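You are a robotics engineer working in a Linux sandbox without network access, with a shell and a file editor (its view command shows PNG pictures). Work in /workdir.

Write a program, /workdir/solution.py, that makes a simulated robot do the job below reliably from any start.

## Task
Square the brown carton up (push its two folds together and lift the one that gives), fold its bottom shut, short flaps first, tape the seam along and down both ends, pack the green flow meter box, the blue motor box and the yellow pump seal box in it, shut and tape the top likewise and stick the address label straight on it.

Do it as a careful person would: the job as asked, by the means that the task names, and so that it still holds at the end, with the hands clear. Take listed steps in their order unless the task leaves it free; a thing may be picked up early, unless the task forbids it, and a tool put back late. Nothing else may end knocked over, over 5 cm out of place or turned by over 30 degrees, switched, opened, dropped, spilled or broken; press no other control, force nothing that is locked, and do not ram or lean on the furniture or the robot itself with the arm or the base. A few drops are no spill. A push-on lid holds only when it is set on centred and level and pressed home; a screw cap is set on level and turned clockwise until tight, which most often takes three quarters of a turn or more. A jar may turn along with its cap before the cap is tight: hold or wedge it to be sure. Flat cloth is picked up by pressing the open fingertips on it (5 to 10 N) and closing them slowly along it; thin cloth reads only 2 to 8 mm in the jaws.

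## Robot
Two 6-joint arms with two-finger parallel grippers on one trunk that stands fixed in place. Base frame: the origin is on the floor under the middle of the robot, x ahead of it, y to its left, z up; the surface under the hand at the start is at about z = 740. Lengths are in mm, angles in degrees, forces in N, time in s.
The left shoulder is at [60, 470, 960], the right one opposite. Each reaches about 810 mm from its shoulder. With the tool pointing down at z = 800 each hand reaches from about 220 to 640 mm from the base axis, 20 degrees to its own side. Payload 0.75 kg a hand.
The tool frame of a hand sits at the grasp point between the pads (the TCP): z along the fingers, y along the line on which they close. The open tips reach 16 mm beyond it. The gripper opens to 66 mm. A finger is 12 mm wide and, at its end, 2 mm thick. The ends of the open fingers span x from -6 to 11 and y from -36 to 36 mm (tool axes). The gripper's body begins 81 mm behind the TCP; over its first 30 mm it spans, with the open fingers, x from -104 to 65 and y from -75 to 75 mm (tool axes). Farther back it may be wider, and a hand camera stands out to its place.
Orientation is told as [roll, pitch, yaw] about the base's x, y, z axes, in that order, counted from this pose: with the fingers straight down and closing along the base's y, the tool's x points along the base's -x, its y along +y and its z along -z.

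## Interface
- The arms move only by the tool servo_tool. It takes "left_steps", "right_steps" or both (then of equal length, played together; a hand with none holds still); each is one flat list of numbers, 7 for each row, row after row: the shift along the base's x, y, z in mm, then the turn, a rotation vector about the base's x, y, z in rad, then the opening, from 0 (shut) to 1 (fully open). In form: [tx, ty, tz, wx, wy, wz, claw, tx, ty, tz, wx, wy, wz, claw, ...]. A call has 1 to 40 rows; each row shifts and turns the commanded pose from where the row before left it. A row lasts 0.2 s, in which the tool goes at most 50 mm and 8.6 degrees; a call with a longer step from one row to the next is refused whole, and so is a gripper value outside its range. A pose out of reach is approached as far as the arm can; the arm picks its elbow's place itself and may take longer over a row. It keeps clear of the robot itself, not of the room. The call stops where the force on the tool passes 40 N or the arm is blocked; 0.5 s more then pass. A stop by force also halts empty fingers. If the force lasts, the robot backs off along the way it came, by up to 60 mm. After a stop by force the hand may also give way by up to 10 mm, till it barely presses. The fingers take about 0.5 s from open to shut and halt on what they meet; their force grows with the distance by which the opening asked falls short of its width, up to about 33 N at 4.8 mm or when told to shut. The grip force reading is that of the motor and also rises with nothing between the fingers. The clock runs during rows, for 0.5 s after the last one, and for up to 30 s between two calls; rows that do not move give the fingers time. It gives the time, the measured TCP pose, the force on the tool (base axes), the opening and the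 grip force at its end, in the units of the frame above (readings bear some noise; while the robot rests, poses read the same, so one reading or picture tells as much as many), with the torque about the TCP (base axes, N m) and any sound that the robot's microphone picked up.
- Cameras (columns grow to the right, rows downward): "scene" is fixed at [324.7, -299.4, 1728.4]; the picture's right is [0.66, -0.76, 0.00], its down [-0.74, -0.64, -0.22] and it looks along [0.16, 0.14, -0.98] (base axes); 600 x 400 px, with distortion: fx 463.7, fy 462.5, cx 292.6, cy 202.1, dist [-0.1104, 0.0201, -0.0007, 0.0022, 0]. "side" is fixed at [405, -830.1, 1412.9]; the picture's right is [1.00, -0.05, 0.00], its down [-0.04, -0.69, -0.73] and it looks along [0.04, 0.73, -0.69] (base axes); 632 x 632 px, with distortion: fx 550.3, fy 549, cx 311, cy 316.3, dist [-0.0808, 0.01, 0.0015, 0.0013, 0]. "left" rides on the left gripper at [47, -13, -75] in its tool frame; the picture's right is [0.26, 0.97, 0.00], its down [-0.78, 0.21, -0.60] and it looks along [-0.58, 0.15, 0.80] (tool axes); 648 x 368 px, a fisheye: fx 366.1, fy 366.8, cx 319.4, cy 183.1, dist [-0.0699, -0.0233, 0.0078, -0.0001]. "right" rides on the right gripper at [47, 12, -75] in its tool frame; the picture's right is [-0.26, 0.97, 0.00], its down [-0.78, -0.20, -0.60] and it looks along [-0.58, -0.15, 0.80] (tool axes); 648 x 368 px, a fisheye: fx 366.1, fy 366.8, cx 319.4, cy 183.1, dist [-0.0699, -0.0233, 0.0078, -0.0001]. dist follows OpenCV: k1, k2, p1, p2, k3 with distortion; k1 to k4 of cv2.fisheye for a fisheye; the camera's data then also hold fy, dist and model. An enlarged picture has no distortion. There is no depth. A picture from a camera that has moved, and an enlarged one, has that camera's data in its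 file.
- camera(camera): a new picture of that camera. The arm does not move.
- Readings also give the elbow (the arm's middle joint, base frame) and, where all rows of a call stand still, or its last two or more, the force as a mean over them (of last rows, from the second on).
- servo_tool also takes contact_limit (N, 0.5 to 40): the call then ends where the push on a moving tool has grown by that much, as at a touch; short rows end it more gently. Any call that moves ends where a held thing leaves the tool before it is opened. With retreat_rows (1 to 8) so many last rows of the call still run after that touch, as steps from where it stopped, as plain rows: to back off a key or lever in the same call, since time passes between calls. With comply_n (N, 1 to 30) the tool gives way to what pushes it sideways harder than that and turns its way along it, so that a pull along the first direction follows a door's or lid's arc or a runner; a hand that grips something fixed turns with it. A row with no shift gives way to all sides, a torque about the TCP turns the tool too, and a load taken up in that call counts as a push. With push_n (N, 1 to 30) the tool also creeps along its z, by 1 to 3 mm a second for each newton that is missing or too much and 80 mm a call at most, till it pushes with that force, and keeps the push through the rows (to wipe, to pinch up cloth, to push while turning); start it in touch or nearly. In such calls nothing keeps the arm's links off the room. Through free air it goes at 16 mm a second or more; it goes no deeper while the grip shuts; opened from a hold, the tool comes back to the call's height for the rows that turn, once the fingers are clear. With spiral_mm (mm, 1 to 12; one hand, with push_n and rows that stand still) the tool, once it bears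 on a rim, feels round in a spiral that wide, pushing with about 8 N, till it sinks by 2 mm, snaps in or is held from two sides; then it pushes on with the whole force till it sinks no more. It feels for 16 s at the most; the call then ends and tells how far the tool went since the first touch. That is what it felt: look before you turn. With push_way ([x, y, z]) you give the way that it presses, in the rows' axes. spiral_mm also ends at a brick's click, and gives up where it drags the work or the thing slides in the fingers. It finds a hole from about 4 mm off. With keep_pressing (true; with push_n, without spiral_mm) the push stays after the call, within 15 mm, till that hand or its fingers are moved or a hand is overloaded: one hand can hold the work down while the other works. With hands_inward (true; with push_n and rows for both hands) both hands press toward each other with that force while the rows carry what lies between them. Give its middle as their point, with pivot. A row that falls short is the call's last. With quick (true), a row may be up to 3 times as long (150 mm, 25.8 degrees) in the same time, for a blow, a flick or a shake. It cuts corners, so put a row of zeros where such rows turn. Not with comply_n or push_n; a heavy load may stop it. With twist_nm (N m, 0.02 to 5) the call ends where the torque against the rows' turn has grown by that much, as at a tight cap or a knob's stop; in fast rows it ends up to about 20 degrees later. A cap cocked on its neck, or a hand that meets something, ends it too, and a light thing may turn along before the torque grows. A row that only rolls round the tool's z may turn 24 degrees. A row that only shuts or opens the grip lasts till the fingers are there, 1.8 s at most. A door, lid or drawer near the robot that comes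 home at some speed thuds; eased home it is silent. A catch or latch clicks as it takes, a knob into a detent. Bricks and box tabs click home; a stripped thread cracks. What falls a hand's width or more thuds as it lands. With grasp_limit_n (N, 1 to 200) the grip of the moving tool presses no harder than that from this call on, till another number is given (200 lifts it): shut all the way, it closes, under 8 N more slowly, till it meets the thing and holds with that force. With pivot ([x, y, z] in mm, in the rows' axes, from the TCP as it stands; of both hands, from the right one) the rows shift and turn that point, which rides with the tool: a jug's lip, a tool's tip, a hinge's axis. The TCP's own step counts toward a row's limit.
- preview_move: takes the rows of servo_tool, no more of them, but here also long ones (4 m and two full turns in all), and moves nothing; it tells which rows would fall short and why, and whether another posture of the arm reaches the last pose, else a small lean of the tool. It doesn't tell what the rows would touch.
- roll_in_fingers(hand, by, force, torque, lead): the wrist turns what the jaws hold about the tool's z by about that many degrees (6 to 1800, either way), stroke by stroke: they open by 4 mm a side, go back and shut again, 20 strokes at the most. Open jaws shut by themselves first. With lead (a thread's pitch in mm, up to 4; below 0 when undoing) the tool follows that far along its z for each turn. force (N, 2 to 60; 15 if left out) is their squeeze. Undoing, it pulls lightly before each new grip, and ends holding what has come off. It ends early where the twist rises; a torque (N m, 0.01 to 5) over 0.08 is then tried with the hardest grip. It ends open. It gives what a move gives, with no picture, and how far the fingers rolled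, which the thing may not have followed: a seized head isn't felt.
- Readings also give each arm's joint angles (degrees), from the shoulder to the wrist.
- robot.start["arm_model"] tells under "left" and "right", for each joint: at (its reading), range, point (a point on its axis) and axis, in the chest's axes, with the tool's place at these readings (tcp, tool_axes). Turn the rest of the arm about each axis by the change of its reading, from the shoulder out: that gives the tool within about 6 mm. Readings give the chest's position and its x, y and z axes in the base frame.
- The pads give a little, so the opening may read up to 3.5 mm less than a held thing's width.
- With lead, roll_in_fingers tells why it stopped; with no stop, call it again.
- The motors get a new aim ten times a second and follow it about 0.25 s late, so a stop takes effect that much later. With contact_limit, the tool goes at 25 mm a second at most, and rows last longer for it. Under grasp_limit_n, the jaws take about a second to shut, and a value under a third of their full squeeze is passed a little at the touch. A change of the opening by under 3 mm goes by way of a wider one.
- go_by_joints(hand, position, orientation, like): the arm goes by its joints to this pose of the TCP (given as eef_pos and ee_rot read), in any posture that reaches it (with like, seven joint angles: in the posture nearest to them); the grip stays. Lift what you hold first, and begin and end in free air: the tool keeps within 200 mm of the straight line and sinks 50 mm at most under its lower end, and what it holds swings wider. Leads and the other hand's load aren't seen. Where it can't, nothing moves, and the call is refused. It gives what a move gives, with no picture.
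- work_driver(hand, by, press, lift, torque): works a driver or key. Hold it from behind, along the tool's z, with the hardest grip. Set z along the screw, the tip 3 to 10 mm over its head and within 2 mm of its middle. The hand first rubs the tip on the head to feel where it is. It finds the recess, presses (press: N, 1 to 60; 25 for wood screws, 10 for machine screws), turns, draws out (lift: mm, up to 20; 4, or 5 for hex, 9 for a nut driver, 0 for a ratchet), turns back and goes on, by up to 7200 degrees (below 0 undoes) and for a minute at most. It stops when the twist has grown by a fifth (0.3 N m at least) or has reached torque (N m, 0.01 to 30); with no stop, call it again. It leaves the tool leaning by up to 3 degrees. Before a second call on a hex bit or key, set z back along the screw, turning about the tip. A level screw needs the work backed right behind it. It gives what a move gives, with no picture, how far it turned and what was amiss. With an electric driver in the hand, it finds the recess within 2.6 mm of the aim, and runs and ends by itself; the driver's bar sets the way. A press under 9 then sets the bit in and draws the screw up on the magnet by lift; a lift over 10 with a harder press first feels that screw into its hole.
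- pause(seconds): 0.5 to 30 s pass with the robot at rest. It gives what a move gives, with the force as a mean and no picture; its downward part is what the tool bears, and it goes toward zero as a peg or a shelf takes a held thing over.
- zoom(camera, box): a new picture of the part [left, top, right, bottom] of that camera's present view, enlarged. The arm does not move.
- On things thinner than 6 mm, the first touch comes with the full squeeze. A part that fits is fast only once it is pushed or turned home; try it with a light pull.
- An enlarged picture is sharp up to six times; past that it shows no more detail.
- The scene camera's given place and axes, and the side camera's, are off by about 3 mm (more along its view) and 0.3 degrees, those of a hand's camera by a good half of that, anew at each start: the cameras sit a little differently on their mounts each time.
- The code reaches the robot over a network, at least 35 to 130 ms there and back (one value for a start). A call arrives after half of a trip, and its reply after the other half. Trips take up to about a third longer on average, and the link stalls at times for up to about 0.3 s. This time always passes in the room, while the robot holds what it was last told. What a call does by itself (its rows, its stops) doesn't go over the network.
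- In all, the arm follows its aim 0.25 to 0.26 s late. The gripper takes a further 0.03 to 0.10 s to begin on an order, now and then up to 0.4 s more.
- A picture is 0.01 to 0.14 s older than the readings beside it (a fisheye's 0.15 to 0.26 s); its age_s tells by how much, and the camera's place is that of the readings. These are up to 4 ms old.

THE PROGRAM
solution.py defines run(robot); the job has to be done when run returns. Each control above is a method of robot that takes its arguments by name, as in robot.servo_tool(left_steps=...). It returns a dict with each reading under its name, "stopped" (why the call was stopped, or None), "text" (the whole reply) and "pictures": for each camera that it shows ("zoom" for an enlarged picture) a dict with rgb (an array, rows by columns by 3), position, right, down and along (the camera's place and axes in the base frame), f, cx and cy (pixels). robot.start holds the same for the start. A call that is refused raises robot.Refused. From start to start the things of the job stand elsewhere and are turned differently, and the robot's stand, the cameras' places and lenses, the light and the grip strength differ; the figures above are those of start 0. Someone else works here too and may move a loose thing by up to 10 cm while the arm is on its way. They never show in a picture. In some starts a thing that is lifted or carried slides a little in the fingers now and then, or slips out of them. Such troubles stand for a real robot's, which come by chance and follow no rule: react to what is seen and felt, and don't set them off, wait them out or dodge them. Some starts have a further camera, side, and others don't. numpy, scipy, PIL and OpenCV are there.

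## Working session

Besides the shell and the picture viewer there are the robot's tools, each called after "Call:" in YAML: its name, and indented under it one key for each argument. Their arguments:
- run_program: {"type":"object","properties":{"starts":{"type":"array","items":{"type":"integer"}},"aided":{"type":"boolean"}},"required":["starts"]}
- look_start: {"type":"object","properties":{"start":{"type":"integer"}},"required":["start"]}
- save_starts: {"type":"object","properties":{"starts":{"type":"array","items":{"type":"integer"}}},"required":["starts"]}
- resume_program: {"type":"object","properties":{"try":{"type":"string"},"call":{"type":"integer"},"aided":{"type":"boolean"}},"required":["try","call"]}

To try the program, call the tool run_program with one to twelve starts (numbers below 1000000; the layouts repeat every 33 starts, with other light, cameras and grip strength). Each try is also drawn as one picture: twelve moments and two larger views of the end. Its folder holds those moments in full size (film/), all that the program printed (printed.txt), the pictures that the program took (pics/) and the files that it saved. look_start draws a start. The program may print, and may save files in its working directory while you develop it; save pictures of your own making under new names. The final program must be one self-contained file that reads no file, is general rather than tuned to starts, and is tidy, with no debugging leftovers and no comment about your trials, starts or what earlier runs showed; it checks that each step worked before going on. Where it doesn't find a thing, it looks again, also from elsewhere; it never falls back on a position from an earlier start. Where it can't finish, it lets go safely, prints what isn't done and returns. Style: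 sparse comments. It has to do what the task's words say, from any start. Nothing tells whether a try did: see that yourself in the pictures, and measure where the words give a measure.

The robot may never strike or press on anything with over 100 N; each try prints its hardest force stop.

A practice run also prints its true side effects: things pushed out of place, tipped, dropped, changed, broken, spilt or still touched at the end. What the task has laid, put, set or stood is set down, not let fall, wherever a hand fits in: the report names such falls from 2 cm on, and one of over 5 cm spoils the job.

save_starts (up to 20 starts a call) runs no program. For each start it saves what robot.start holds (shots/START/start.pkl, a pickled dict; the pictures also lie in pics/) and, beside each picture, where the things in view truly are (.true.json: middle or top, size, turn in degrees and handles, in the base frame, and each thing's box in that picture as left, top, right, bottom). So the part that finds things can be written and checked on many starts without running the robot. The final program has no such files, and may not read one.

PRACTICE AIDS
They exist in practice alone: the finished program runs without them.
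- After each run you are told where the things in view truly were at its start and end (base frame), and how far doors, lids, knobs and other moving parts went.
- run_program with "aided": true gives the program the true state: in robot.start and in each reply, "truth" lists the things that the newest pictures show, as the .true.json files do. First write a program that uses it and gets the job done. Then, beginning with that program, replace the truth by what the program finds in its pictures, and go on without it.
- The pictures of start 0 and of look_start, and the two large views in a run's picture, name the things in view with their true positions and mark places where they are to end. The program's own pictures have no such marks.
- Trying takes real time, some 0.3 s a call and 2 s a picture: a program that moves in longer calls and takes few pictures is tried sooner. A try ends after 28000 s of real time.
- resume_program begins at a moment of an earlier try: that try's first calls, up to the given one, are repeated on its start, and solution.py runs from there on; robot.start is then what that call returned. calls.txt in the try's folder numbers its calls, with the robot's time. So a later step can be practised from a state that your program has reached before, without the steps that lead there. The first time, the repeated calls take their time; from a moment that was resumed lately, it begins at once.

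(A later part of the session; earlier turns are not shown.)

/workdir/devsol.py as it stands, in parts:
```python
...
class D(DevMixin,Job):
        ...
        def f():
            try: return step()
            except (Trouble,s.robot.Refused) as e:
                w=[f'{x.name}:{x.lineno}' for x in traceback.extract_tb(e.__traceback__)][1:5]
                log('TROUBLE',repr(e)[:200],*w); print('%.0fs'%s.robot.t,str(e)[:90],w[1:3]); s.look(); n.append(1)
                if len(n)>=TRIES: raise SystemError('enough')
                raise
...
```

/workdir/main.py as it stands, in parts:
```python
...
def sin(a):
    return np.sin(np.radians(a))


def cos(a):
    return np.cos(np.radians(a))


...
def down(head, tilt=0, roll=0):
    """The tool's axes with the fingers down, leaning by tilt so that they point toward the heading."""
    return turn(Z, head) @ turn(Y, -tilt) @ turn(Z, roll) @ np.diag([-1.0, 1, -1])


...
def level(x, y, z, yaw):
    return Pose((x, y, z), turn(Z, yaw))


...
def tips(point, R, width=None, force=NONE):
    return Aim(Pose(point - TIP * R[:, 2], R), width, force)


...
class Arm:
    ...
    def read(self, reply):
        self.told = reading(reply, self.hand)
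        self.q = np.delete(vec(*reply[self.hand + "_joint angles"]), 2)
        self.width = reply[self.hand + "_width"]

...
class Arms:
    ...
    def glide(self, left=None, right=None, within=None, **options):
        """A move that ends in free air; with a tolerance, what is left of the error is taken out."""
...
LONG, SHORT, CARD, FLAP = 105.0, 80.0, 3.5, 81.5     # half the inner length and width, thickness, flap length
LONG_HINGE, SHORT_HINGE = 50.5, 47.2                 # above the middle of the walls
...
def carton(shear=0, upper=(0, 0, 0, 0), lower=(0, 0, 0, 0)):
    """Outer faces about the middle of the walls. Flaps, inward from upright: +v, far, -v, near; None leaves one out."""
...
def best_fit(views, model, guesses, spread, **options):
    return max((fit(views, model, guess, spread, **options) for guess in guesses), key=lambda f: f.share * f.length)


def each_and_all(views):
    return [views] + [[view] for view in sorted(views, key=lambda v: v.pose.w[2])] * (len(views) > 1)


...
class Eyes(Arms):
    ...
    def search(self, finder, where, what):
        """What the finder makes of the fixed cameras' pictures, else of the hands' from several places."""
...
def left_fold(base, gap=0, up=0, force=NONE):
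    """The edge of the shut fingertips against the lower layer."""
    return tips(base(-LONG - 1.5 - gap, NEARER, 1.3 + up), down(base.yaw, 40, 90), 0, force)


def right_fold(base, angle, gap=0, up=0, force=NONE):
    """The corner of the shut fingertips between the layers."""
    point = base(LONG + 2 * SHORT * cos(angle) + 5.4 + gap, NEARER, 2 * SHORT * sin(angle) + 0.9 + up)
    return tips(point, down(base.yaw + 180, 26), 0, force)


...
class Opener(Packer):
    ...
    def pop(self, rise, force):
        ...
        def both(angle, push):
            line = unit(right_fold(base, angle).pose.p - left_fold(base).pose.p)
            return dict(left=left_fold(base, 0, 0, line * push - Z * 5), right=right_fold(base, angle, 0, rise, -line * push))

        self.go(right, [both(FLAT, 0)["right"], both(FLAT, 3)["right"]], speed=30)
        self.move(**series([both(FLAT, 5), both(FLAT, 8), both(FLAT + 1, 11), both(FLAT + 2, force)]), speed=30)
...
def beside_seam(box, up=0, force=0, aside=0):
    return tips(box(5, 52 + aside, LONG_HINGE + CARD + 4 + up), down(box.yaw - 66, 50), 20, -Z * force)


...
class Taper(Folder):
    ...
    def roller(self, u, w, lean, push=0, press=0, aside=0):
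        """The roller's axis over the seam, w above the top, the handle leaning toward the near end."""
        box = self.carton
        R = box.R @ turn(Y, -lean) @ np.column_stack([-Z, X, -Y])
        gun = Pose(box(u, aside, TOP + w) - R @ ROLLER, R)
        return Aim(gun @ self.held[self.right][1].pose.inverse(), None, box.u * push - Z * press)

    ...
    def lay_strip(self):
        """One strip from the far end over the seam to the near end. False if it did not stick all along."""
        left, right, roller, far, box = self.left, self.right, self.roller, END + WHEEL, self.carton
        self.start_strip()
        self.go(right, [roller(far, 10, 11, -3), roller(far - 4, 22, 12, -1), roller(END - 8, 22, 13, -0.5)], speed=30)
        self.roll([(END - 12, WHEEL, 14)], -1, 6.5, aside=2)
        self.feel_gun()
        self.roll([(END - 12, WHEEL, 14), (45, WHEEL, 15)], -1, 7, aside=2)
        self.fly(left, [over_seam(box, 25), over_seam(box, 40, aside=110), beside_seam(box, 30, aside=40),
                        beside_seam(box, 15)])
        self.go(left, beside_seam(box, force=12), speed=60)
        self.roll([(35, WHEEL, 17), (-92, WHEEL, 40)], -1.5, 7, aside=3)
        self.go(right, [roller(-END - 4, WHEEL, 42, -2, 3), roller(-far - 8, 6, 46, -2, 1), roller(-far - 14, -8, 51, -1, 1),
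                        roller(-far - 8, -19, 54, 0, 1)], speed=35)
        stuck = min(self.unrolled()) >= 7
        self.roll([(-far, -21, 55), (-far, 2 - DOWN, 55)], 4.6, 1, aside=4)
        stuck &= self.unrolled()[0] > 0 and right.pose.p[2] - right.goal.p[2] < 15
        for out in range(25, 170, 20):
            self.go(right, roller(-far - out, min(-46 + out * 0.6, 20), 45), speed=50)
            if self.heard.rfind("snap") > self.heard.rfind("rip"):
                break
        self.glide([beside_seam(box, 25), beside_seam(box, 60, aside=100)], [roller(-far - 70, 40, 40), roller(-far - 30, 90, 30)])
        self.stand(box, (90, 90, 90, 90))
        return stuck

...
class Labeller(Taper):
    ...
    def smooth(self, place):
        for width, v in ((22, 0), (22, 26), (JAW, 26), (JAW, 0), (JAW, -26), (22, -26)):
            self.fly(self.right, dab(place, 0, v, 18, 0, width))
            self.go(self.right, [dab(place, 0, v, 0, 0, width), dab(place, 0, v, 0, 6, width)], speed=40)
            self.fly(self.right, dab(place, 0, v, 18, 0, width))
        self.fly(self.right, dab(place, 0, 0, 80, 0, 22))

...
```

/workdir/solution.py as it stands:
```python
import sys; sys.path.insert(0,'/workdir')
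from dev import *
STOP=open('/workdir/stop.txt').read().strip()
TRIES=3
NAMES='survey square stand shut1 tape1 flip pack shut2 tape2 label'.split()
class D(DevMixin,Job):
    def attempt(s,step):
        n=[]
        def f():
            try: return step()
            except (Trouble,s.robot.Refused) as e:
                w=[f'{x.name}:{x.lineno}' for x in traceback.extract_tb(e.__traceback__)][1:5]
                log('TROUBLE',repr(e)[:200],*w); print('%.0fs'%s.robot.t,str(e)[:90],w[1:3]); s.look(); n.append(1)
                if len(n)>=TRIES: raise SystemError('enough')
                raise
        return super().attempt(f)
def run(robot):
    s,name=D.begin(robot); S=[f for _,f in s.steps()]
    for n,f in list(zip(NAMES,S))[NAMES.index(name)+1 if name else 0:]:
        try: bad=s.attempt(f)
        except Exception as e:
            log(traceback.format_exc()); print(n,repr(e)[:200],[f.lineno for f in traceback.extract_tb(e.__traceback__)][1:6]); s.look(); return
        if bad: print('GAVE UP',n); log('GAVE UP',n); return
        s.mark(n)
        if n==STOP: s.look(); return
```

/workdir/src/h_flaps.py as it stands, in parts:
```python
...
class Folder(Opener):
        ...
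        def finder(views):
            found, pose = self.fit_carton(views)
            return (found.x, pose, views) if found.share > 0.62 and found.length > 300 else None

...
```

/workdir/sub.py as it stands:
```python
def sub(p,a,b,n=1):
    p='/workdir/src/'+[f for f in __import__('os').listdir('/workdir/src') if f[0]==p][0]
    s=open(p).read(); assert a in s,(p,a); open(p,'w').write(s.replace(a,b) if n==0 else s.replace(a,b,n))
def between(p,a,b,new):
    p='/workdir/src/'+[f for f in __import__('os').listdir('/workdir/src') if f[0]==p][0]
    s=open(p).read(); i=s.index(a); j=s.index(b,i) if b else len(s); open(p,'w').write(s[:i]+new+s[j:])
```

View /workdir/v/s.png

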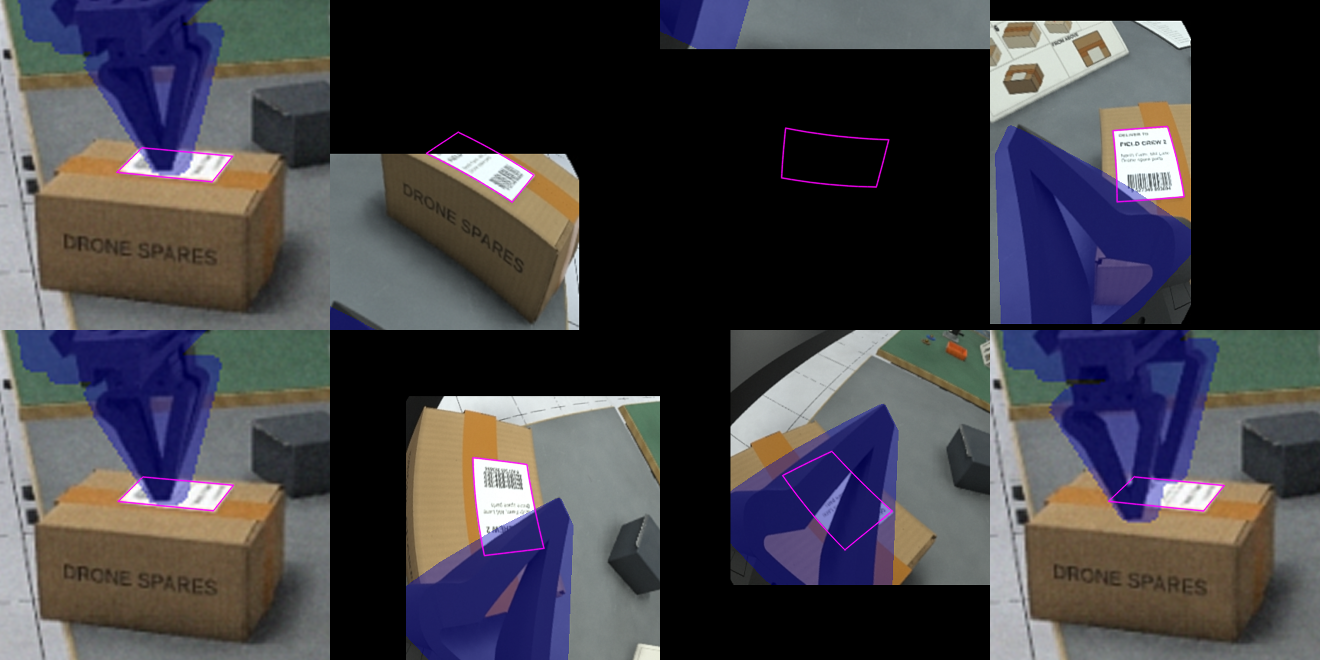

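```bash
cd /workdir; cat > e13.py <<'E'
from sub import *
between('j','''        guesses = [(*self.carton(0, v, TOP), self.carton.yaw + yaw)''','''    def smooth(self, place):''','''        def finder(views):
            guesses = [(*self.carton(0, v, TOP), self.carton.yaw + yaw) for v in (30, 0) for yaw in (0, -25, 25)]
            fits = (best_fit(some, label_model, guesses, (15, 15, 0.5, 10)) for some in each_and_all(views))
            return next((level(*f.x) for f in fits if f.share > 0.6 and f.length > (140 if f.share > 0.9 else 200)), None)

        with contextlib.suppress(Trouble):
            return self.search(finder, self.carton(0, 0, TOP), "the label")
        return None

''')
E
./py e13.py; ./mk; cat src/c_sight.py; cat src/h_flaps.py
```

```text
# ---------------------------------------------------------------- pictures

# hue, its tolerance, and the strengths of colour between which a pixel begins to count and counts fully
COLOURS = {"brown": (-58, 15, 0, 0.37), "tape": (-59, 12, 0.44, 0.68), "yellow": (-82, 13, 0, 0.8),
           "green": (-147, 28, 0, 0.7), "blue": (133, 25, 0, 0.55), "red": (-6, 22, 0, 0.75)}
RIM = np.linspace(0, 1, 11)[:, None]
Fit = namedtuple("Fit", "x share length")


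def camera_pose(picture):
    return Pose(picture["position"], axes(vec(*picture["along"]), vec(*picture["down"])))


def ramp(value, low, high):
    return np.clip((value - low) / (high - low), 0, 1)


def sample(image, uv):
    uv = uv.astype(np.float32)
    return cv2.remap(image, uv[..., 0], uv[..., 1], cv2.INTER_LINEAR, borderValue=np.nan)


def grey_of(rgb):
    """The colour cast and the brightness of the grey that fills most of a picture."""
    p = rgb.reshape(-1, 3)[::7] + 8.0
    tint, cast = np.log(p[:, ::2] / p[:, 1:2]), np.zeros(2)
    for radius in (0.2, 0.12, 0.08, 0.05):
        grey = (p[:, 1] > 50) & (p.max(1) < 250) & (np.linalg.norm(tint - cast, axis=1) < radius)
        if grey.sum() < 50:
            return cast, np.median(p[:, 1])
        cast = np.median(tint[grey], 0)
    return cast, np.percentile(p[grey, 1], 60)


class View:
    def __init__(self, name, picture, grey=None):
        self.name, self.data, self.told = name, picture, camera_pose(picture)
        self.pose, self.grey, self.maps = self.told, grey or grey_of(picture["rgb"]), {}
        p = cv2.GaussianBlur(picture["rgb"].astype(np.float32), (0, 0), 0.7) + 8
        tint = np.log(p[..., ::2] / p[..., 1:2]) - self.grey[0]
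        self.hue, self.strength = np.degrees(np.arctan2(tint[..., 1], tint[..., 0])), np.linalg.norm(tint, axis=-1)
        self.redness, self.light = tint[..., 0].astype(np.float32), (p[..., 1] / self.grey[1]).astype(np.float32)
        self.clear = np.ones_like(self.light)

    def map(self, colour):
        if colour not in self.maps:
            if colour == "white":
                m = ramp(self.light, 1.1, 1.7) * ramp(self.strength, 0.3, 0.15)
            else:
                hue, tolerance, low, high = COLOURS[colour]
                m = ramp(self.strength, low, high) * ramp(np.abs(wrap(self.hue - hue)), tolerance + 4, tolerance - 4)
            if colour in BOXES:
                printed = np.maximum(m, self.map("white") * cv2.dilate(m, np.ones((25, 25))))
                m = cv2.morphologyEx(printed, cv2.MORPH_CLOSE, np.ones((5, 5)))
            self.maps[colour] = m.astype(np.float32)
        return self.maps[colour]

    def project(self, points, pose=None):
        q, d = (pose or self.pose).local(points), self.data
        r = np.hypot(q[..., 0], q[..., 1]) + 1e-9
        angle = np.arctan2(r, q[..., 2])
        if d.get("model") == "fisheye":
            t = np.minimum(angle, 1.25)
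            out = t * np.polyval([*d["dist"][::-1], 1], t * t) + angle - t
        else:
            out = np.tan(np.minimum(angle, 1.0))
        x, y = q[..., 0] / r * out, q[..., 1] / r * out
        if d.get("model") == "radial":
            k1, k2, p1, p2, k3 = d["dist"]
            s = np.polyval([k3, k2, k1, 1], out ** 2)
            x, y = (x * s + 2 * p1 * x * y + p2 * (out ** 2 + 2 * x * x),
                    y * s + 2 * p2 * x * y + p1 * (out ** 2 + 2 * y * y))
        return np.stack([d["cx"] + d["f"] * x, d["cy"] + d.get("fy", d["f"]) * y], -1)

    def hide(self, points):
        points = points[self.pose.local(points)[:, 2] > 15]
        if len(points) > 2:
            hull = cv2.convexHull(self.project(points).astype(np.int32))
            cv2.fillConvexPoly(self.clear, hull, 0)
            cv2.polylines(self.clear, [hull], True, 0, 5)

    def of(self, image, points):
        """The image's values at these points; nan where they are not in sight."""
        uv = self.project(points)
        return np.where(sample(self.clear, uv) > 0.5, sample(image, uv), np.nan)

    def at(self, colour, points):
        return self.of(self.map(colour), points)


def seen(views, colour, points):
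    values = np.array([view.at(colour, points) for view in views])
    count = np.isfinite(values).sum(0)
    return np.where(count > 0, np.nansum(values, 0) / np.maximum(count, 1), np.nan)


def grid(xs, ys, z):
    return np.stack(np.meshgrid(xs, ys, [z], indexing="ij"), -1)[:, :, 0].astype(float)


def blobs(views, colour, z, close, narrow=3):
    """Patches of a colour in the plane at height z, the largest first, as (area, middle, sides, yaw)."""
    points = grid(np.arange(190, 730, 3), np.arange(-850, 520, 3), z)
    mask = (np.nan_to_num(seen(views, colour, points)) > 0.55).astype(np.uint8)
    mask = cv2.morphologyEx(mask, cv2.MORPH_CLOSE, np.ones((close, close), np.uint8))
    mask = cv2.morphologyEx(mask, cv2.MORPH_OPEN, np.ones((narrow, narrow), np.uint8))
    found = []
    for contour in cv2.findContours(mask, cv2.RETR_EXTERNAL, cv2.CHAIN_APPROX_NONE)[0]:
        middle, sides, yaw = cv2.minAreaRect(points[contour[:, 0, 1], contour[:, 0, 0], :2].astype(np.float32))
        found.append((cv2.contourArea(contour) * 9, middle, sorted(sides)[::-1], yaw + 90 * (sides[1] > sides[0])))
    return sorted(found, reverse=True)


def rims(quads):
    return quads[:, :, None] * (1 - RIM) + np.roll(quads, -1, 1)[:, :, None] * RIM


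def outline(view, pose, quads, colour, span):
    """Matches a model's outline with the nearest border of its colour, within span millimetres."""
    points = rims(quads)
    uv = view.project(points, pose)
    mask = np.zeros_like(view.light)
    for polygon in uv.reshape(len(quads), -1, 2):
        cv2.fillPoly(mask, [(polygon * 8).astype(np.int32)], 1, shift=3)
    along = np.gradient(uv, axis=2)
    length = np.linalg.norm(along, axis=-1) + 1e-9
    normal = along[..., ::-1] * (1, -1) / length[..., None]
    normal *= np.sign(((uv - uv.mean((1, 2), keepdims=True)) * normal).sum(-1))[..., None]
    scale = np.linalg.norm(points - pose.p, axis=-1).ravel() / view.data["f"]
    uv, normal = uv.reshape(-1, 2), normal.reshape(-1, 2)
    across = uv[:, None] + normal[:, None] * vec(-2.5, 2.2)[:, None]
    inside, outside = sample(mask, across).T
    usable = (inside > 0.5) & (outside < 0.3) & (sample(view.clear, across).min(1) > 0.5)
    i = np.flatnonzero(usable & np.tile((RIM[:, 0] > 0) & (RIM[:, 0] < 1), len(quads) * 4))
    if not len(i):
        return None
    step, k = np.maximum(0.5, span / scale[i] / 12), np.arange(-12, 13)
    line = uv[i, None] + normal[i, None] * (np.arange(-16, 17) * step[:, None])[..., None]
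    shade = sample(view.map(colour), line)
    drop = np.nan_to_num(sum(shade[:, 4 - j:29 - j] - shade[:, 4 + j:29 + j] for j in range(1, 5)) / 4)
    drop = np.maximum(drop, 0) * (sample(view.clear, line)[:, 6:31] > 0.5)
    best = np.argmax(drop * (1 - (k / 17) ** 2), 1)
    top = drop[np.arange(len(i)), best]
    peak = np.maximum(drop - 0.6 * top[:, None], 0) * (np.abs(np.arange(25) - best[:, None]) < 4) + 1e-9 * (k == 0)
    border = uv[i] + normal[i] * (peak @ k / peak.sum(1) * step)[:, None]
    return i, normal[i] * scale[i, None], border, ramp(top, 0.2, 0.45), length.ravel()[i] * scale[i]


def fit(views, model, guess, spread, spans=(24, 16, 10, 6, 4, 4), placed=lambda x, view: view.pose):
    """Adjusts x until the outlines of model(x), a list of (quads, colour), lie on those in the pictures."""
    n, blur = len(guess), np.eye(len(views)) * 0.5      # pixels by which colours may spread in each picture
    guess, spread, state = np.array(guess, float), np.array(spread, float), np.zeros(n + len(views))
    for span in spans:
        trials = guess + (state[:n] + np.eye(n + 1, n, -1) * 0.02) * spread
        models = [[(rims(quads).reshape(-1, 3), quads, colour) for quads, colour in model(t)] for t in trials]
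        matches = []
        for view, spreading in zip(views, blur):
            poses = [placed(t, view) for t in trials]
            for part, (_, quads, colour) in enumerate(models[0]):
                match = outline(view, poses[0], quads, colour, span)
                if match:
                    i, normal, border, weight, length = match
                    local = np.array([pose.local(m[part][0][i]) for pose, m in zip(poses, models)])
                    errors = ((view.project(local, Pose(NONE)) - border) * normal).sum(-1)
                    growth = np.outer(spreading, np.linalg.norm(normal, axis=1))
                    matches.append(np.vstack([errors[0] + state[n:] @ growth, weight, length,
                                              (errors[1:] - errors[0]) / 0.02, growth]))
        if not matches:
            return Fit(trials[0], 0.0, 0.0)
        (start, weight, length), slope = np.split(np.hstack(matches), [3])
        step, soft = np.zeros(len(state)), span / 3.5
        for _ in range(5):
            error = start + step @ slope
            weighted = slope * weight * length / 8 / (1 + (error / soft) ** 2) ** 2 / max(soft, 1.5) ** 2
            step = np.linalg.solve(weighted @ slope.T + np.eye(len(state)), -weighted @ start - state)
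        state += step
    good = length @ ((weight > 0.3) & (np.abs(error) < 3))
    return Fit(guess + state[:n] * spread, good / length.sum(), good)

# ---------------------------------------------------------------- the flaps

PIVOT = 23.0     # the carton is turned over about a line this far below the middle of its walls


def short_flap(box, side, angle, force=0, gap=0, up=0):
    """Shut fingertips on the near (side -1) or far (side 1) short flap."""
    inward, reach = -box.u * side, np.interp(angle, (0, 90, 140), (64, 56, 38))
    lean = np.interp(angle, (0, 60, 110), (-5, 5, 15)) if side > 0 else np.interp(angle, (90, 120), (25, 15))
    normal = Z * sin(angle) - inward * cos(angle)
    point = box(LONG * side, 12 * side, SHORT_HINGE + up) + (inward * sin(angle) + Z * cos(angle)) * reach
    return tips(point + normal * (CARD + 2 + gap), turn(np.cross(inward, Z), lean) @ down(box.yaw + 90 * side, 14), 0,
                -normal * force)


def over_shorts(box, up, force=0):
    return tips(box(0, -23, SHORT_HINGE + up), down(box.yaw + 79, 8), JAW, -Z * force)


def flap_edge(box, side, angle, push=0, press=0, up=0, back=0):
    """The slanted side of level fingers on the edge of the left (side 1) or right (side -1) long flap."""
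    R = down(box.yaw + (-56 if side > 0 else 116), np.interp(angle, (0, 45, 62), (98, 88, 78)))
    point = box(-36 * side, (SHORT + back - FLAP * sin(angle)) * side, LONG_HINGE + FLAP * cos(angle) + CARD * sin(angle) + up)
    return tips(point + R @ (-14, 0, 25), R, 0, -box.v * side * push - Z * press)


def long_flap(box, side, angle, push=0, press=0, gap=0, up=0, along=28):
    """Shut fingertips on the face of a long flap."""
    normal = box.v * side * cos(angle) + Z * sin(angle)
    point = box(-along * side, (SHORT - 62 * sin(angle)) * side, LONG_HINGE + 62 * cos(angle) + up) + normal * (CARD + 4 + gap)
    R = down(box.yaw - 56, 47) if side > 0 else down(box.yaw + 95, 36)
    return tips(point, R, 0, -box.v * side * push - Z * press)


def on_longs(where, box, *step, **place):
    return dict(left=where(box, 1, *step, **place), right=where(box, -1, *step, **place))


def over_seam(box, up=0, width=None, force=0, aside=0):
    """A fingertip on either long flap."""
    return tips(box(-45, aside - 4, LONG_HINGE + CARD + 4 + up), down(box.yaw - 27, 42), width, -Z * force)


def beside_seam(box, up=0, force=0, aside=0):
    return tips(box(5, 52 + aside, LONG_HINGE + CARD + 4 + up), down(box.yaw - 66, 50), 20, -Z * force)


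def inside_flap(box, side, angle, push=0, press=0, gap=0, up=0):
    """Shut fingers against the inner side of a long flap's edge."""
    R = down(box.yaw - 48, 42 + angle / 5) if side > 0 else down(box.yaw + 85, 30 + angle / 10)
    point = box(0, (SHORT + FLAP * sin(angle) - 13 - gap) * side, LONG_HINGE + FLAP * cos(angle) + up)
    return tips(point + R[:, 2] * 20, R, 0, box.v * side * push - Z * press)


def squeeze(box, angle, up, force=0, gap=0):
    """Both hands on the long walls: the left's shut tips are a pivot, the right's open ones turn the carton."""
    roll, middle = turn(box.v, 25 - angle), box(0, 0, up - PIVOT)
    R = turn(roll @ box.u, -25 * cos(angle)) @ roll @ axes(box.v, box.u)
    return dict(left=tips(middle + box.v * (SHORT + CARD + 4 + gap), down(box.yaw - 60, 50), 0, -box.v * force),
                right=tips(middle - box.v * (SHORT + CARD + 2 + gap), R, JAW, box.v * force))


class Folder(Opener):
    def stand(self, pose, flaps):
        self.carton, self.flaps = pose, tuple(flaps)
        points = pose.local(pose.world(carton(0, flaps, (None,) * 4).reshape(-1, 3)))
        low, high = np.r_[points.min(0)[:2], TABLE - pose.p[2]], points.max(0)
        body = Block(pose @ Pose(Z * (low[2] + LONG_HINGE) / 2), (2 * END, 2 * (SHORT + CARD), LONG_HINGE - low[2]))
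        self.things["carton"] = Cluster(pose @ Pose((low + high) / 2), high - low, panels(pose, flaps, True)[1::2] + [body])

    def fit_carton(self, views):
        """The best fit of the standing carton: where and as it was, else with other flaps, else in another place."""
        lower, height = ((90,) * 4, TABLE + TOP) if self.upright else ((0,) * 4, TABLE + LONG_HINGE + FLAP)

        def model(x):
            return [(level(x[0], x[1], height, x[2]).world(carton(x[3], x[4:], lower)), "brown")]

        def fitted(guess):
            return fit(views, model, guess, (20, 20, 8, 2, 4, 4, 4, 4), (40, 28, 18, 12, 7, 4, 4))

        def better(old, guesses):
            new = max(map(fitted, guesses), key=lambda f: f.share, default=old)
            return new if new.share > old.share + 0.03 else old

        found = fitted((*self.carton.p[:2], self.carton.yaw, self.shear, *self.flaps))
        if found.share < 0.6:
            places = brown_places(views, height + 40, self.carton.yaw)
            found = better(found, [(*place, self.shear, *self.flaps) for place in places])
        rests = (-28, 0) if self.upright else (0, 30, 52)
        for flaps in ([4, 6], [4], [6], [5], [7]):
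            pushed = ("short" if flaps[0] % 2 else "long") in self.pushed
            if found.share < 0.82 and (pushed or self.upright) and all(self.outlined(i - 4) for i in flaps):
                angles = (0, 80) if flaps[0] % 2 else rests
                found = better(found, [np.where(np.isin(range(8), flaps), angle, found.x) for angle in angles])
        return found, level(*found.x[:2], height, wrap(found.x[2] - SEAM, 180) + SEAM)

    def outlined(self, flap):
        """Whether the carton's outline tells this flap's angle. Over the carton's own bottom it doesn't."""
        return flap % 2 == 0 and self.flaps[flap] < 16 if self.upright else min(self.flaps) < 88

    def uncovered(self, flap, views):
        """Whether a box shows where the flap should lie over it."""
        a, b, _, c = self.carton.world(carton(0, self.flaps, (None,) * 4)[2 * flap + 1])
        points = grid(np.arange(12, norm(b - a) - 12, 4), np.arange(8, FLAP - 12, 4), 1) @ vec(unit(b - a), unit(c - a), a)
        return (np.fmax.reduce([view.at(colour, points) for view in views for colour in BOXES]) > 0.5).sum() > 24

    def see_carton(self):
        def finder(views):
            found, pose = self.fit_carton(views)
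            return (found.x, pose, views) if found.share > 0.62 and found.length > 300 else None

        x, pose, views = self.search(finder, self.carton.p, "the carton")
        flaps = [x[4 + i] if self.outlined(i) else self.flaps[i] for i in range(4)]
        self.shear = x[3]
        self.stand(pose, np.roll(flaps, 2 * (abs(wrap(pose.yaw - x[2])) > 90)))
        if self.upright:
            self.stand(pose, [0 if 25 < angle < 88 and self.uncovered(i, self.steepest(views)) else angle
                              for i, angle in enumerate(self.flaps)])

    def stand_up(self):
        for _ in range(4):
            self.rest()
            if self.carton is not None:
                if self.fit_carton(self.look())[0].share > 0.66:
                    return
                self.carton = None
            self.square_up()
            self.lift_by_flap()
        raise Trouble("the carton does not stand")

    def approach(self, **aims):
        """Takes the hands to the carton, and makes sure that it is still there."""
        self.travel(**aims)
        found, pose = self.fit_carton(self.look())
        if found.length > 200 and (found.share < 0.5 or norm(pose.p - self.carton.p) > 14):
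            raise Trouble("the carton has moved")

    def settle(self):
        """Looks at the carton with the hands at rest, and takes it to the work place if it has strayed."""
        for _ in range(3):
            self.rest()
            self.see_carton()
            box, up = self.carton, 2 * PIVOT * self.upright
            goal = Pose((*self.work.p[:2], box.p[2]), self.work.R)
            if norm(box.p - goal.p) < 22 and abs(box.yaw - goal.yaw) < 9:
                return
            self.approach(**squeeze(box, 184, up + 40, gap=60))
            self.glide(**squeeze(box, 184, up, gap=14), within=3)
            self.move(**series([squeeze(box, 184, up), squeeze(box, 184, up, 11)]), speed=40)
            lift = 4 if self.upright else 18
            self.move(**series([squeeze(box.toward(goal, t), 184, up + lift, 11) for t in np.linspace(0, 1, 4)]), speed=35)
            self.move(**series([squeeze(goal, 184, up - 2, 11), squeeze(goal, 184, up)]), speed=40)
            self.glide(**series([squeeze(goal, 184, up, gap=15), squeeze(goal, 184, up + 30, gap=45)]), speed=80)
            self.stand(goal, self.flaps)
        raise Trouble("the carton does not stay at the work place")

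    def fold_shorts(self):
        """Overbends both short flaps at once. False if they are blocked."""
        box, (left, right), last = self.carton, self.both, 128 if self.upright else 140

        def both(angle, force=0, **place):
            return dict(left=short_flap(box, -1, angle, force, **place), right=short_flap(box, 1, angle, force, **place))

        self.approach(**both(0, gap=25, up=60))
        self.glide(**both(0, gap=18), within=3)
        self.pushed.add("short")
        for angle, force in ((0, 1.5), (15, 4), (35, 4.5), (60, 4.5), (90, 5), (115, 6), (last, 7)):
            self.move(**both(angle, force), speed=70)
            if angle < 40 and norm(left.pose.p - right.pose.p) > norm(left.goal.p - right.goal.p) + 18:
                self.glide(**series([both(0, gap=18), both(0, gap=25, up=60)]))
                return False
        self.wait(6)
        self.move(**series([both(115, 2), both(90, gap=30)]), speed=100)
        self.glide(**both(90, gap=115))
        self.stand(box, (self.flaps[0], 80, self.flaps[2], 80))
        return True

    def crease_longs(self):
        """Bends the long flaps in by their edges, the first while the right hand holds the short ones down."""
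        box, (left, right) = self.carton, self.both
        steps = ((0, 0, 1), (8, 2.5, 4), (18, 2.5, 4), (30, 2, 4), (42, 2, 4), (52, 1.5, 4.5), (62, 1, 4.5))
        self.approach(left=flap_edge(box, 1, 0, up=50, back=30))
        self.send(right, over_shorts(box, 115))
        self.glide(flap_edge(box, 1, 0, up=15), over_shorts(box, 40), within=3)
        self.pushed.add("long")
        self.go(right, over_shorts(box, -1, 3), speed=60)
        for step in steps[:5]:
            self.go(left, flap_edge(box, 1, *step), speed=60)
        self.fly(right, [Aim(over_shorts(box, 115).pose - box.v * 10), Aim(over_shorts(box, 130).pose - box.v * 80)])
        for step in steps[5:]:
            self.go(left, flap_edge(box, 1, *step), speed=60)
        self.stand(box, (32, 86, *self.flaps[2:]))
        self.fly(right, [flap_edge(box, -1, 0, up=50, back=20), flap_edge(box, -1, 0, up=15)], within=3)
        for step in steps:
            self.go(right, flap_edge(box, -1, *step), speed=60)
        self.wait(2)
        self.glide(**series([on_longs(flap_edge, box, 38, up=5), on_longs(flap_edge, box, 28, up=22, back=10),
                             on_longs(long_flap, box, 30, gap=35, up=25)]), speed=100)
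        self.stand(box, (32, 86, 32, 86))

    def press_longs(self):
        box = self.carton
        self.glide(**on_longs(long_flap, box, 32, gap=15), within=3)
        for step in ((32, 1, 1), (44, 1.5, 2), (56, 2, 4), (68, 1.5, 6), (80, 1, 6.5), (90, 0, 7.5)):
            self.move(**on_longs(long_flap, box, *step), speed=60)
        self.wait(3)
        self.glide(**series([on_longs(long_flap, box, 65), on_longs(long_flap, box, 45, gap=25),
                             on_longs(long_flap, box, 30, gap=45, up=20)]), speed=90)
        self.stand(box, (52, 86, 52, 86))

    def shut(self):
        """Folds the short flaps, then the long ones, from whatever state they are in."""
        for _ in range(9):
            self.settle()
            longs, shorts = self.flaps[::2], self.flaps[1::2]
            if min(longs) > 42 and (min(shorts) > 50 or not self.upright):
                return
            if min(longs) < -14:
                self.unsplay()
            elif min(shorts) < 50 and max(longs) < 16:
                if not self.fold_shorts():
                    self.settle()
                    self.splay()
            elif min(shorts) < 50 and self.upright:
                break
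            elif min(longs) < 20:
                self.crease_longs()
                self.press_longs()
            else:
                self.approach(**on_longs(long_flap, self.carton, 30, gap=45, up=25))
                self.press_longs()
        raise Trouble("the flaps do not stay folded")

    def roll_over(self):
        box, drop = self.carton, FLAP - CARD - 2 * PIVOT
        self.approach(**squeeze(box, 0, 40, gap=60))
        self.rolled = True
        self.glide(**squeeze(box, 0, 0, gap=14), within=3)
        self.move(**series([squeeze(box, 0, 0), squeeze(box, 0, 0, 12)]), speed=40)
        for angle, up in ((0, 25), (10, 50), (45, 66), (90, 66), (135, 58), (170, 28), (184, -8), (184, -drop - 2)):
            self.move(**squeeze(box, angle, up, 12), speed=45, rate=33)
        self.move(**squeeze(box, 184, -drop))
        self.glide(**series([squeeze(box, 184, -drop, gap=15), squeeze(box, 184, 0, gap=45)]), speed=80)
        self.shear = -self.shear
        self.stand(box + Z * (CARD - FLAP), (0, 0, 0, 0))

    def splay(self):
        """Bends the long flaps outward, so that a hand fits between them."""
        box = self.carton

        def both(*step, **place):
            return on_longs(inside_flap, box, *step, **place)

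        self.approach(**both(0, gap=10, up=55))
        self.glide(**both(0, gap=12), within=3)
        for step in ((0, 1, 0), (12, 4, 2), (28, 4, 3), (44, 3, 3), (52, 2.5, 3)):
            self.move(**both(*step), speed=60)
        self.glide(**series([both(28, gap=10), both(20, gap=10, up=60)]), speed=100)
        self.stand(box, (-28, 0, -28, 0))

    def unsplay(self):
        box = self.carton

        def both(*step, **place):
            return on_longs(long_flap, box, *step, along=0, **place)

        start = min(self.flaps[0], self.flaps[2])
        self.approach(**both(start, gap=45, up=20))
        self.glide(**both(start, gap=18), within=3)
        for step in ((start, 1), (-10, 3), (7.5, 3.5, 1)):
            self.move(**both(*step), speed=60)
        self.glide(**series([both(-5, gap=15), both(-5, gap=40, up=40)]), speed=100)
        self.stand(box, (0, 0, 0, 0))
```

```bash
cd /workdir; awk 'length>125{print FILENAME": "FNR": "length}' src/*.py; python3 -m pyflakes main.py 2>/dev/null | head; grep -n "#" main.py | grep -v -- "-----" | cut -c1-170; grep -n "open(\|print(\|import " main.py
```

```text
src/g_flat.py: 183: 126
src/h_flaps.py: 24: 127
src/h_flaps.py: 31: 127
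src/i_tape.py: 241: 131
166:STIFFNESS = vec(70, 250, 180, 28, 45, 6.5) * np.pi / 180     # N m per degree
167:FRICTION = vec(0.27, 0.66, 0.5, 0.22, 0.15, 0.36)            # degrees by which a joint trails
168:SAG = vec(0, 3.3, 1.3, 5.3, 3.5, 0)                          # degrees per metre of lever
422:# hue, its tolerance, and the strengths of colour between which a pixel begins to count and counts fully
570:    n, blur = len(guess), np.eye(len(views)) * 0.5      # pixels by which colours may spread in each picture
601:LONG, SHORT, CARD, FLAP = 105.0, 80.0, 3.5, 81.5     # half the inner length and width, thickness, flap length
602:LONG_HINGE, SHORT_HINGE = 50.5, 47.2                 # above the middle of the walls
603:TOP, END = LONG_HINGE + CARD, LONG + CARD            # the outer faces
604:FLAT = 2.3                                           # the angle between the walls of the flat carton
610:EDGE = 285.0                                         # the table begins no farther away than this
658:# the gun on its wrong face, its back or its roller; how far and over which edge it is tipped toward its right face
900:                arm.opening = JAW       # shut fingers cover the middle of the picture
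945:SLOTS = {"green": (48, 41), "blue": (-34, 41), "yellow": (38, -41)}     # in the carton, along and across its seam
947:SHARED = Block(Pose((300, 20, TABLE)), (190, 420, 200))                 # where both hands reach
949:                                             (52, 35), (52, -35))]      # of a hand that presses on a thing
950:STRAINED = [(range(24, 62), swing) for swing in (0, 18, -18)]           # likewise, at the end of its reach
1055:        lead = max(0, box.size[:2].min() / 2 - 0.55 * box.size[2])      # pressed any nearer, it would tip
1285:MIDDLE = Pose((SHORT, 0, 0))     # of the flat carton, from the middle of the wall that it lies on
1286:NEARER = -25                     # where along the folds the fingers touch
1287:SEAM = -30                       # the seam's heading while the carton is worked on
1547:PIVOT = 23.0     # the carton is turned over about a line this far below the middle of its walls
1821:DOWN = 54.0                                             # how far the tape runs down the ends
1822:GUN_GRASP = Pose((-40, -17, -5), down(0, 47, 180))      # the handle's tail bears against the hand
2120:PINCH = Pose((15 - LABEL[0] / 2, 0, 0))     # where the fingertips hold the label
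2252:        self.stances = {colour: stances(colour)[:1] for colour in BOXES}     # how each box may be lying
2253:        self.leeway = dict.fromkeys(BOXES, -2)      # the least gap at which a hand goes for a box
2:import contextlib
3:import copy
4:import itertools
5:import re
6:from collections import namedtuple
8:import cv2
9:import numpy as np
2352:            print("Stopped: %s. Not done: %s." % (trouble, ", ".join(name for name, _ in steps[i:])))
```

```bash
cd /workdir; grep -n "copy\." main.py | head -3; cat > e14.py <<'E'
from sub import *
sub('g','''            return dict(left=left_fold(base, 0, 0, line * push - Z * 5), right=right_fold(base, angle, 0, rise, -line * push))
''','''            return dict(left=left_fold(base, 0, 0, line * push - Z * 5),
                        right=right_fold(base, angle, 0, rise, -line * push))
''')
sub('h','''    point = box(-36 * side, (SHORT + back - FLAP * sin(angle)) * side, LONG_HINGE + FLAP * cos(angle) + CARD * sin(angle) + up)
''','''    height = LONG_HINGE + FLAP * cos(angle) + CARD * sin(angle) + up
    point = box(-36 * side, (SHORT + back - FLAP * sin(angle)) * side, height)
''')
sub('h','''    point = box(-along * side, (SHORT - 62 * sin(angle)) * side, LONG_HINGE + 62 * cos(angle) + up) + normal * (CARD + 4 + gap)
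    R = down(box.yaw - 56, 47) if side > 0 else down(box.yaw + 95, 36)
    return tips(point, R, 0,''','''    point = box(-along * side, (SHORT - 62 * sin(angle)) * side, LONG_HINGE + 62 * cos(angle) + up)
    R = down(box.yaw - 56, 47) if side > 0 else down(box.yaw + 95, 36)
    return tips(point + normal * (CARD + 4 + gap), R, 0,''')
sub('i','''        self.glide([beside_seam(box, 25), beside_seam(box, 60, aside=100)], [roller(-far - 70, 40, 40), roller(-far - 30, 90, 30)])
''','''        self.glide([beside_seam(box, 25), beside_seam(box, 60, aside=100)],
                   [roller(-far - 70, 40, 40), roller(-far - 30, 90, 30)])
''')
E
./py e14.py; grep -n "copy" src/*.py dev.py dry.py | cut -c1-140; ./py - <<'E'
import ast,re
s=open('/workdir/main.py').read(); t=ast.parse(s)
names=[n.name for n in ast.walk(t) if isinstance(n,(ast.FunctionDef,ast.ClassDef))]+[x.id for n in t.body if isinstance(n,ast.Assign) for g in n.targets for x in ast.walk(g) if isinstance(x,ast.Name)]
print('unused:',[n for n in names if len(re.findall(r'\b'+n+r'\b',s))<2])
for f in ast.walk(t):
    if isinstance(f,ast.FunctionDef):
        st={x.id for x in ast.walk(f) if isinstance(x,ast.Name) and isinstance(x.ctx,ast.Store)}|{a.arg for a in f.args.args}; ld={x.id for x in ast.walk(f) if isinstance(x,ast.Name) and isinstance(x.ctx,ast.Load)}
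        u=st-ld-{'_','self'}
        if u: print(f.name,u)
E
```

```text
src/a_geometry.py:3:import copy
dev.py:23:    w=copy.copy(v); w.maps={}; w.hue=w.strength=w.light=w.redness=None; w.clear=v.clear.astype(np.uint8); return w
dev.py:106:    im=v.data['rgb'][:,:,::-1].copy(); k=1; o=np.zeros(2)
unused: ['__call__', '__matmul__', '__add__', '__sub__']
```

```bash
cd /workdir; sed -i '/^import copy$/d' src/a_geometry.py; sed -i '1s/^/import copy\n/' dev.py; ./mk; N=0 ./py dry.py 5 27 | cut -c1-170; cp main.py solution.py; cp main.py main_097.py; cd /tmp && python3 -c "
import importlib.util as u; s=u.spec_from_file_location('s','/workdir/solution.py'); m=u.module_from_spec(s); s.loader.exec_module(m); print(m.run)"
```

```text
5 774s 420 -210 -90  Ry22>369,8 Ly14>441,260 slidelr [10] Rg22>454,-110 Lb22>333,152 [8] Rb30>383,-69 Ly22>333,152 [2] Ry30>407,-172 => ok
27 744s 420 -150 -90  slidelr Lg22>315,152 [10] Rg22>454,-110 Lb14>333,152 [8] Rb30>383,-69 Ly6>333,152 [2] Ry30>407,-172 => ok
<function run at 0x7f15c2b58860>
```

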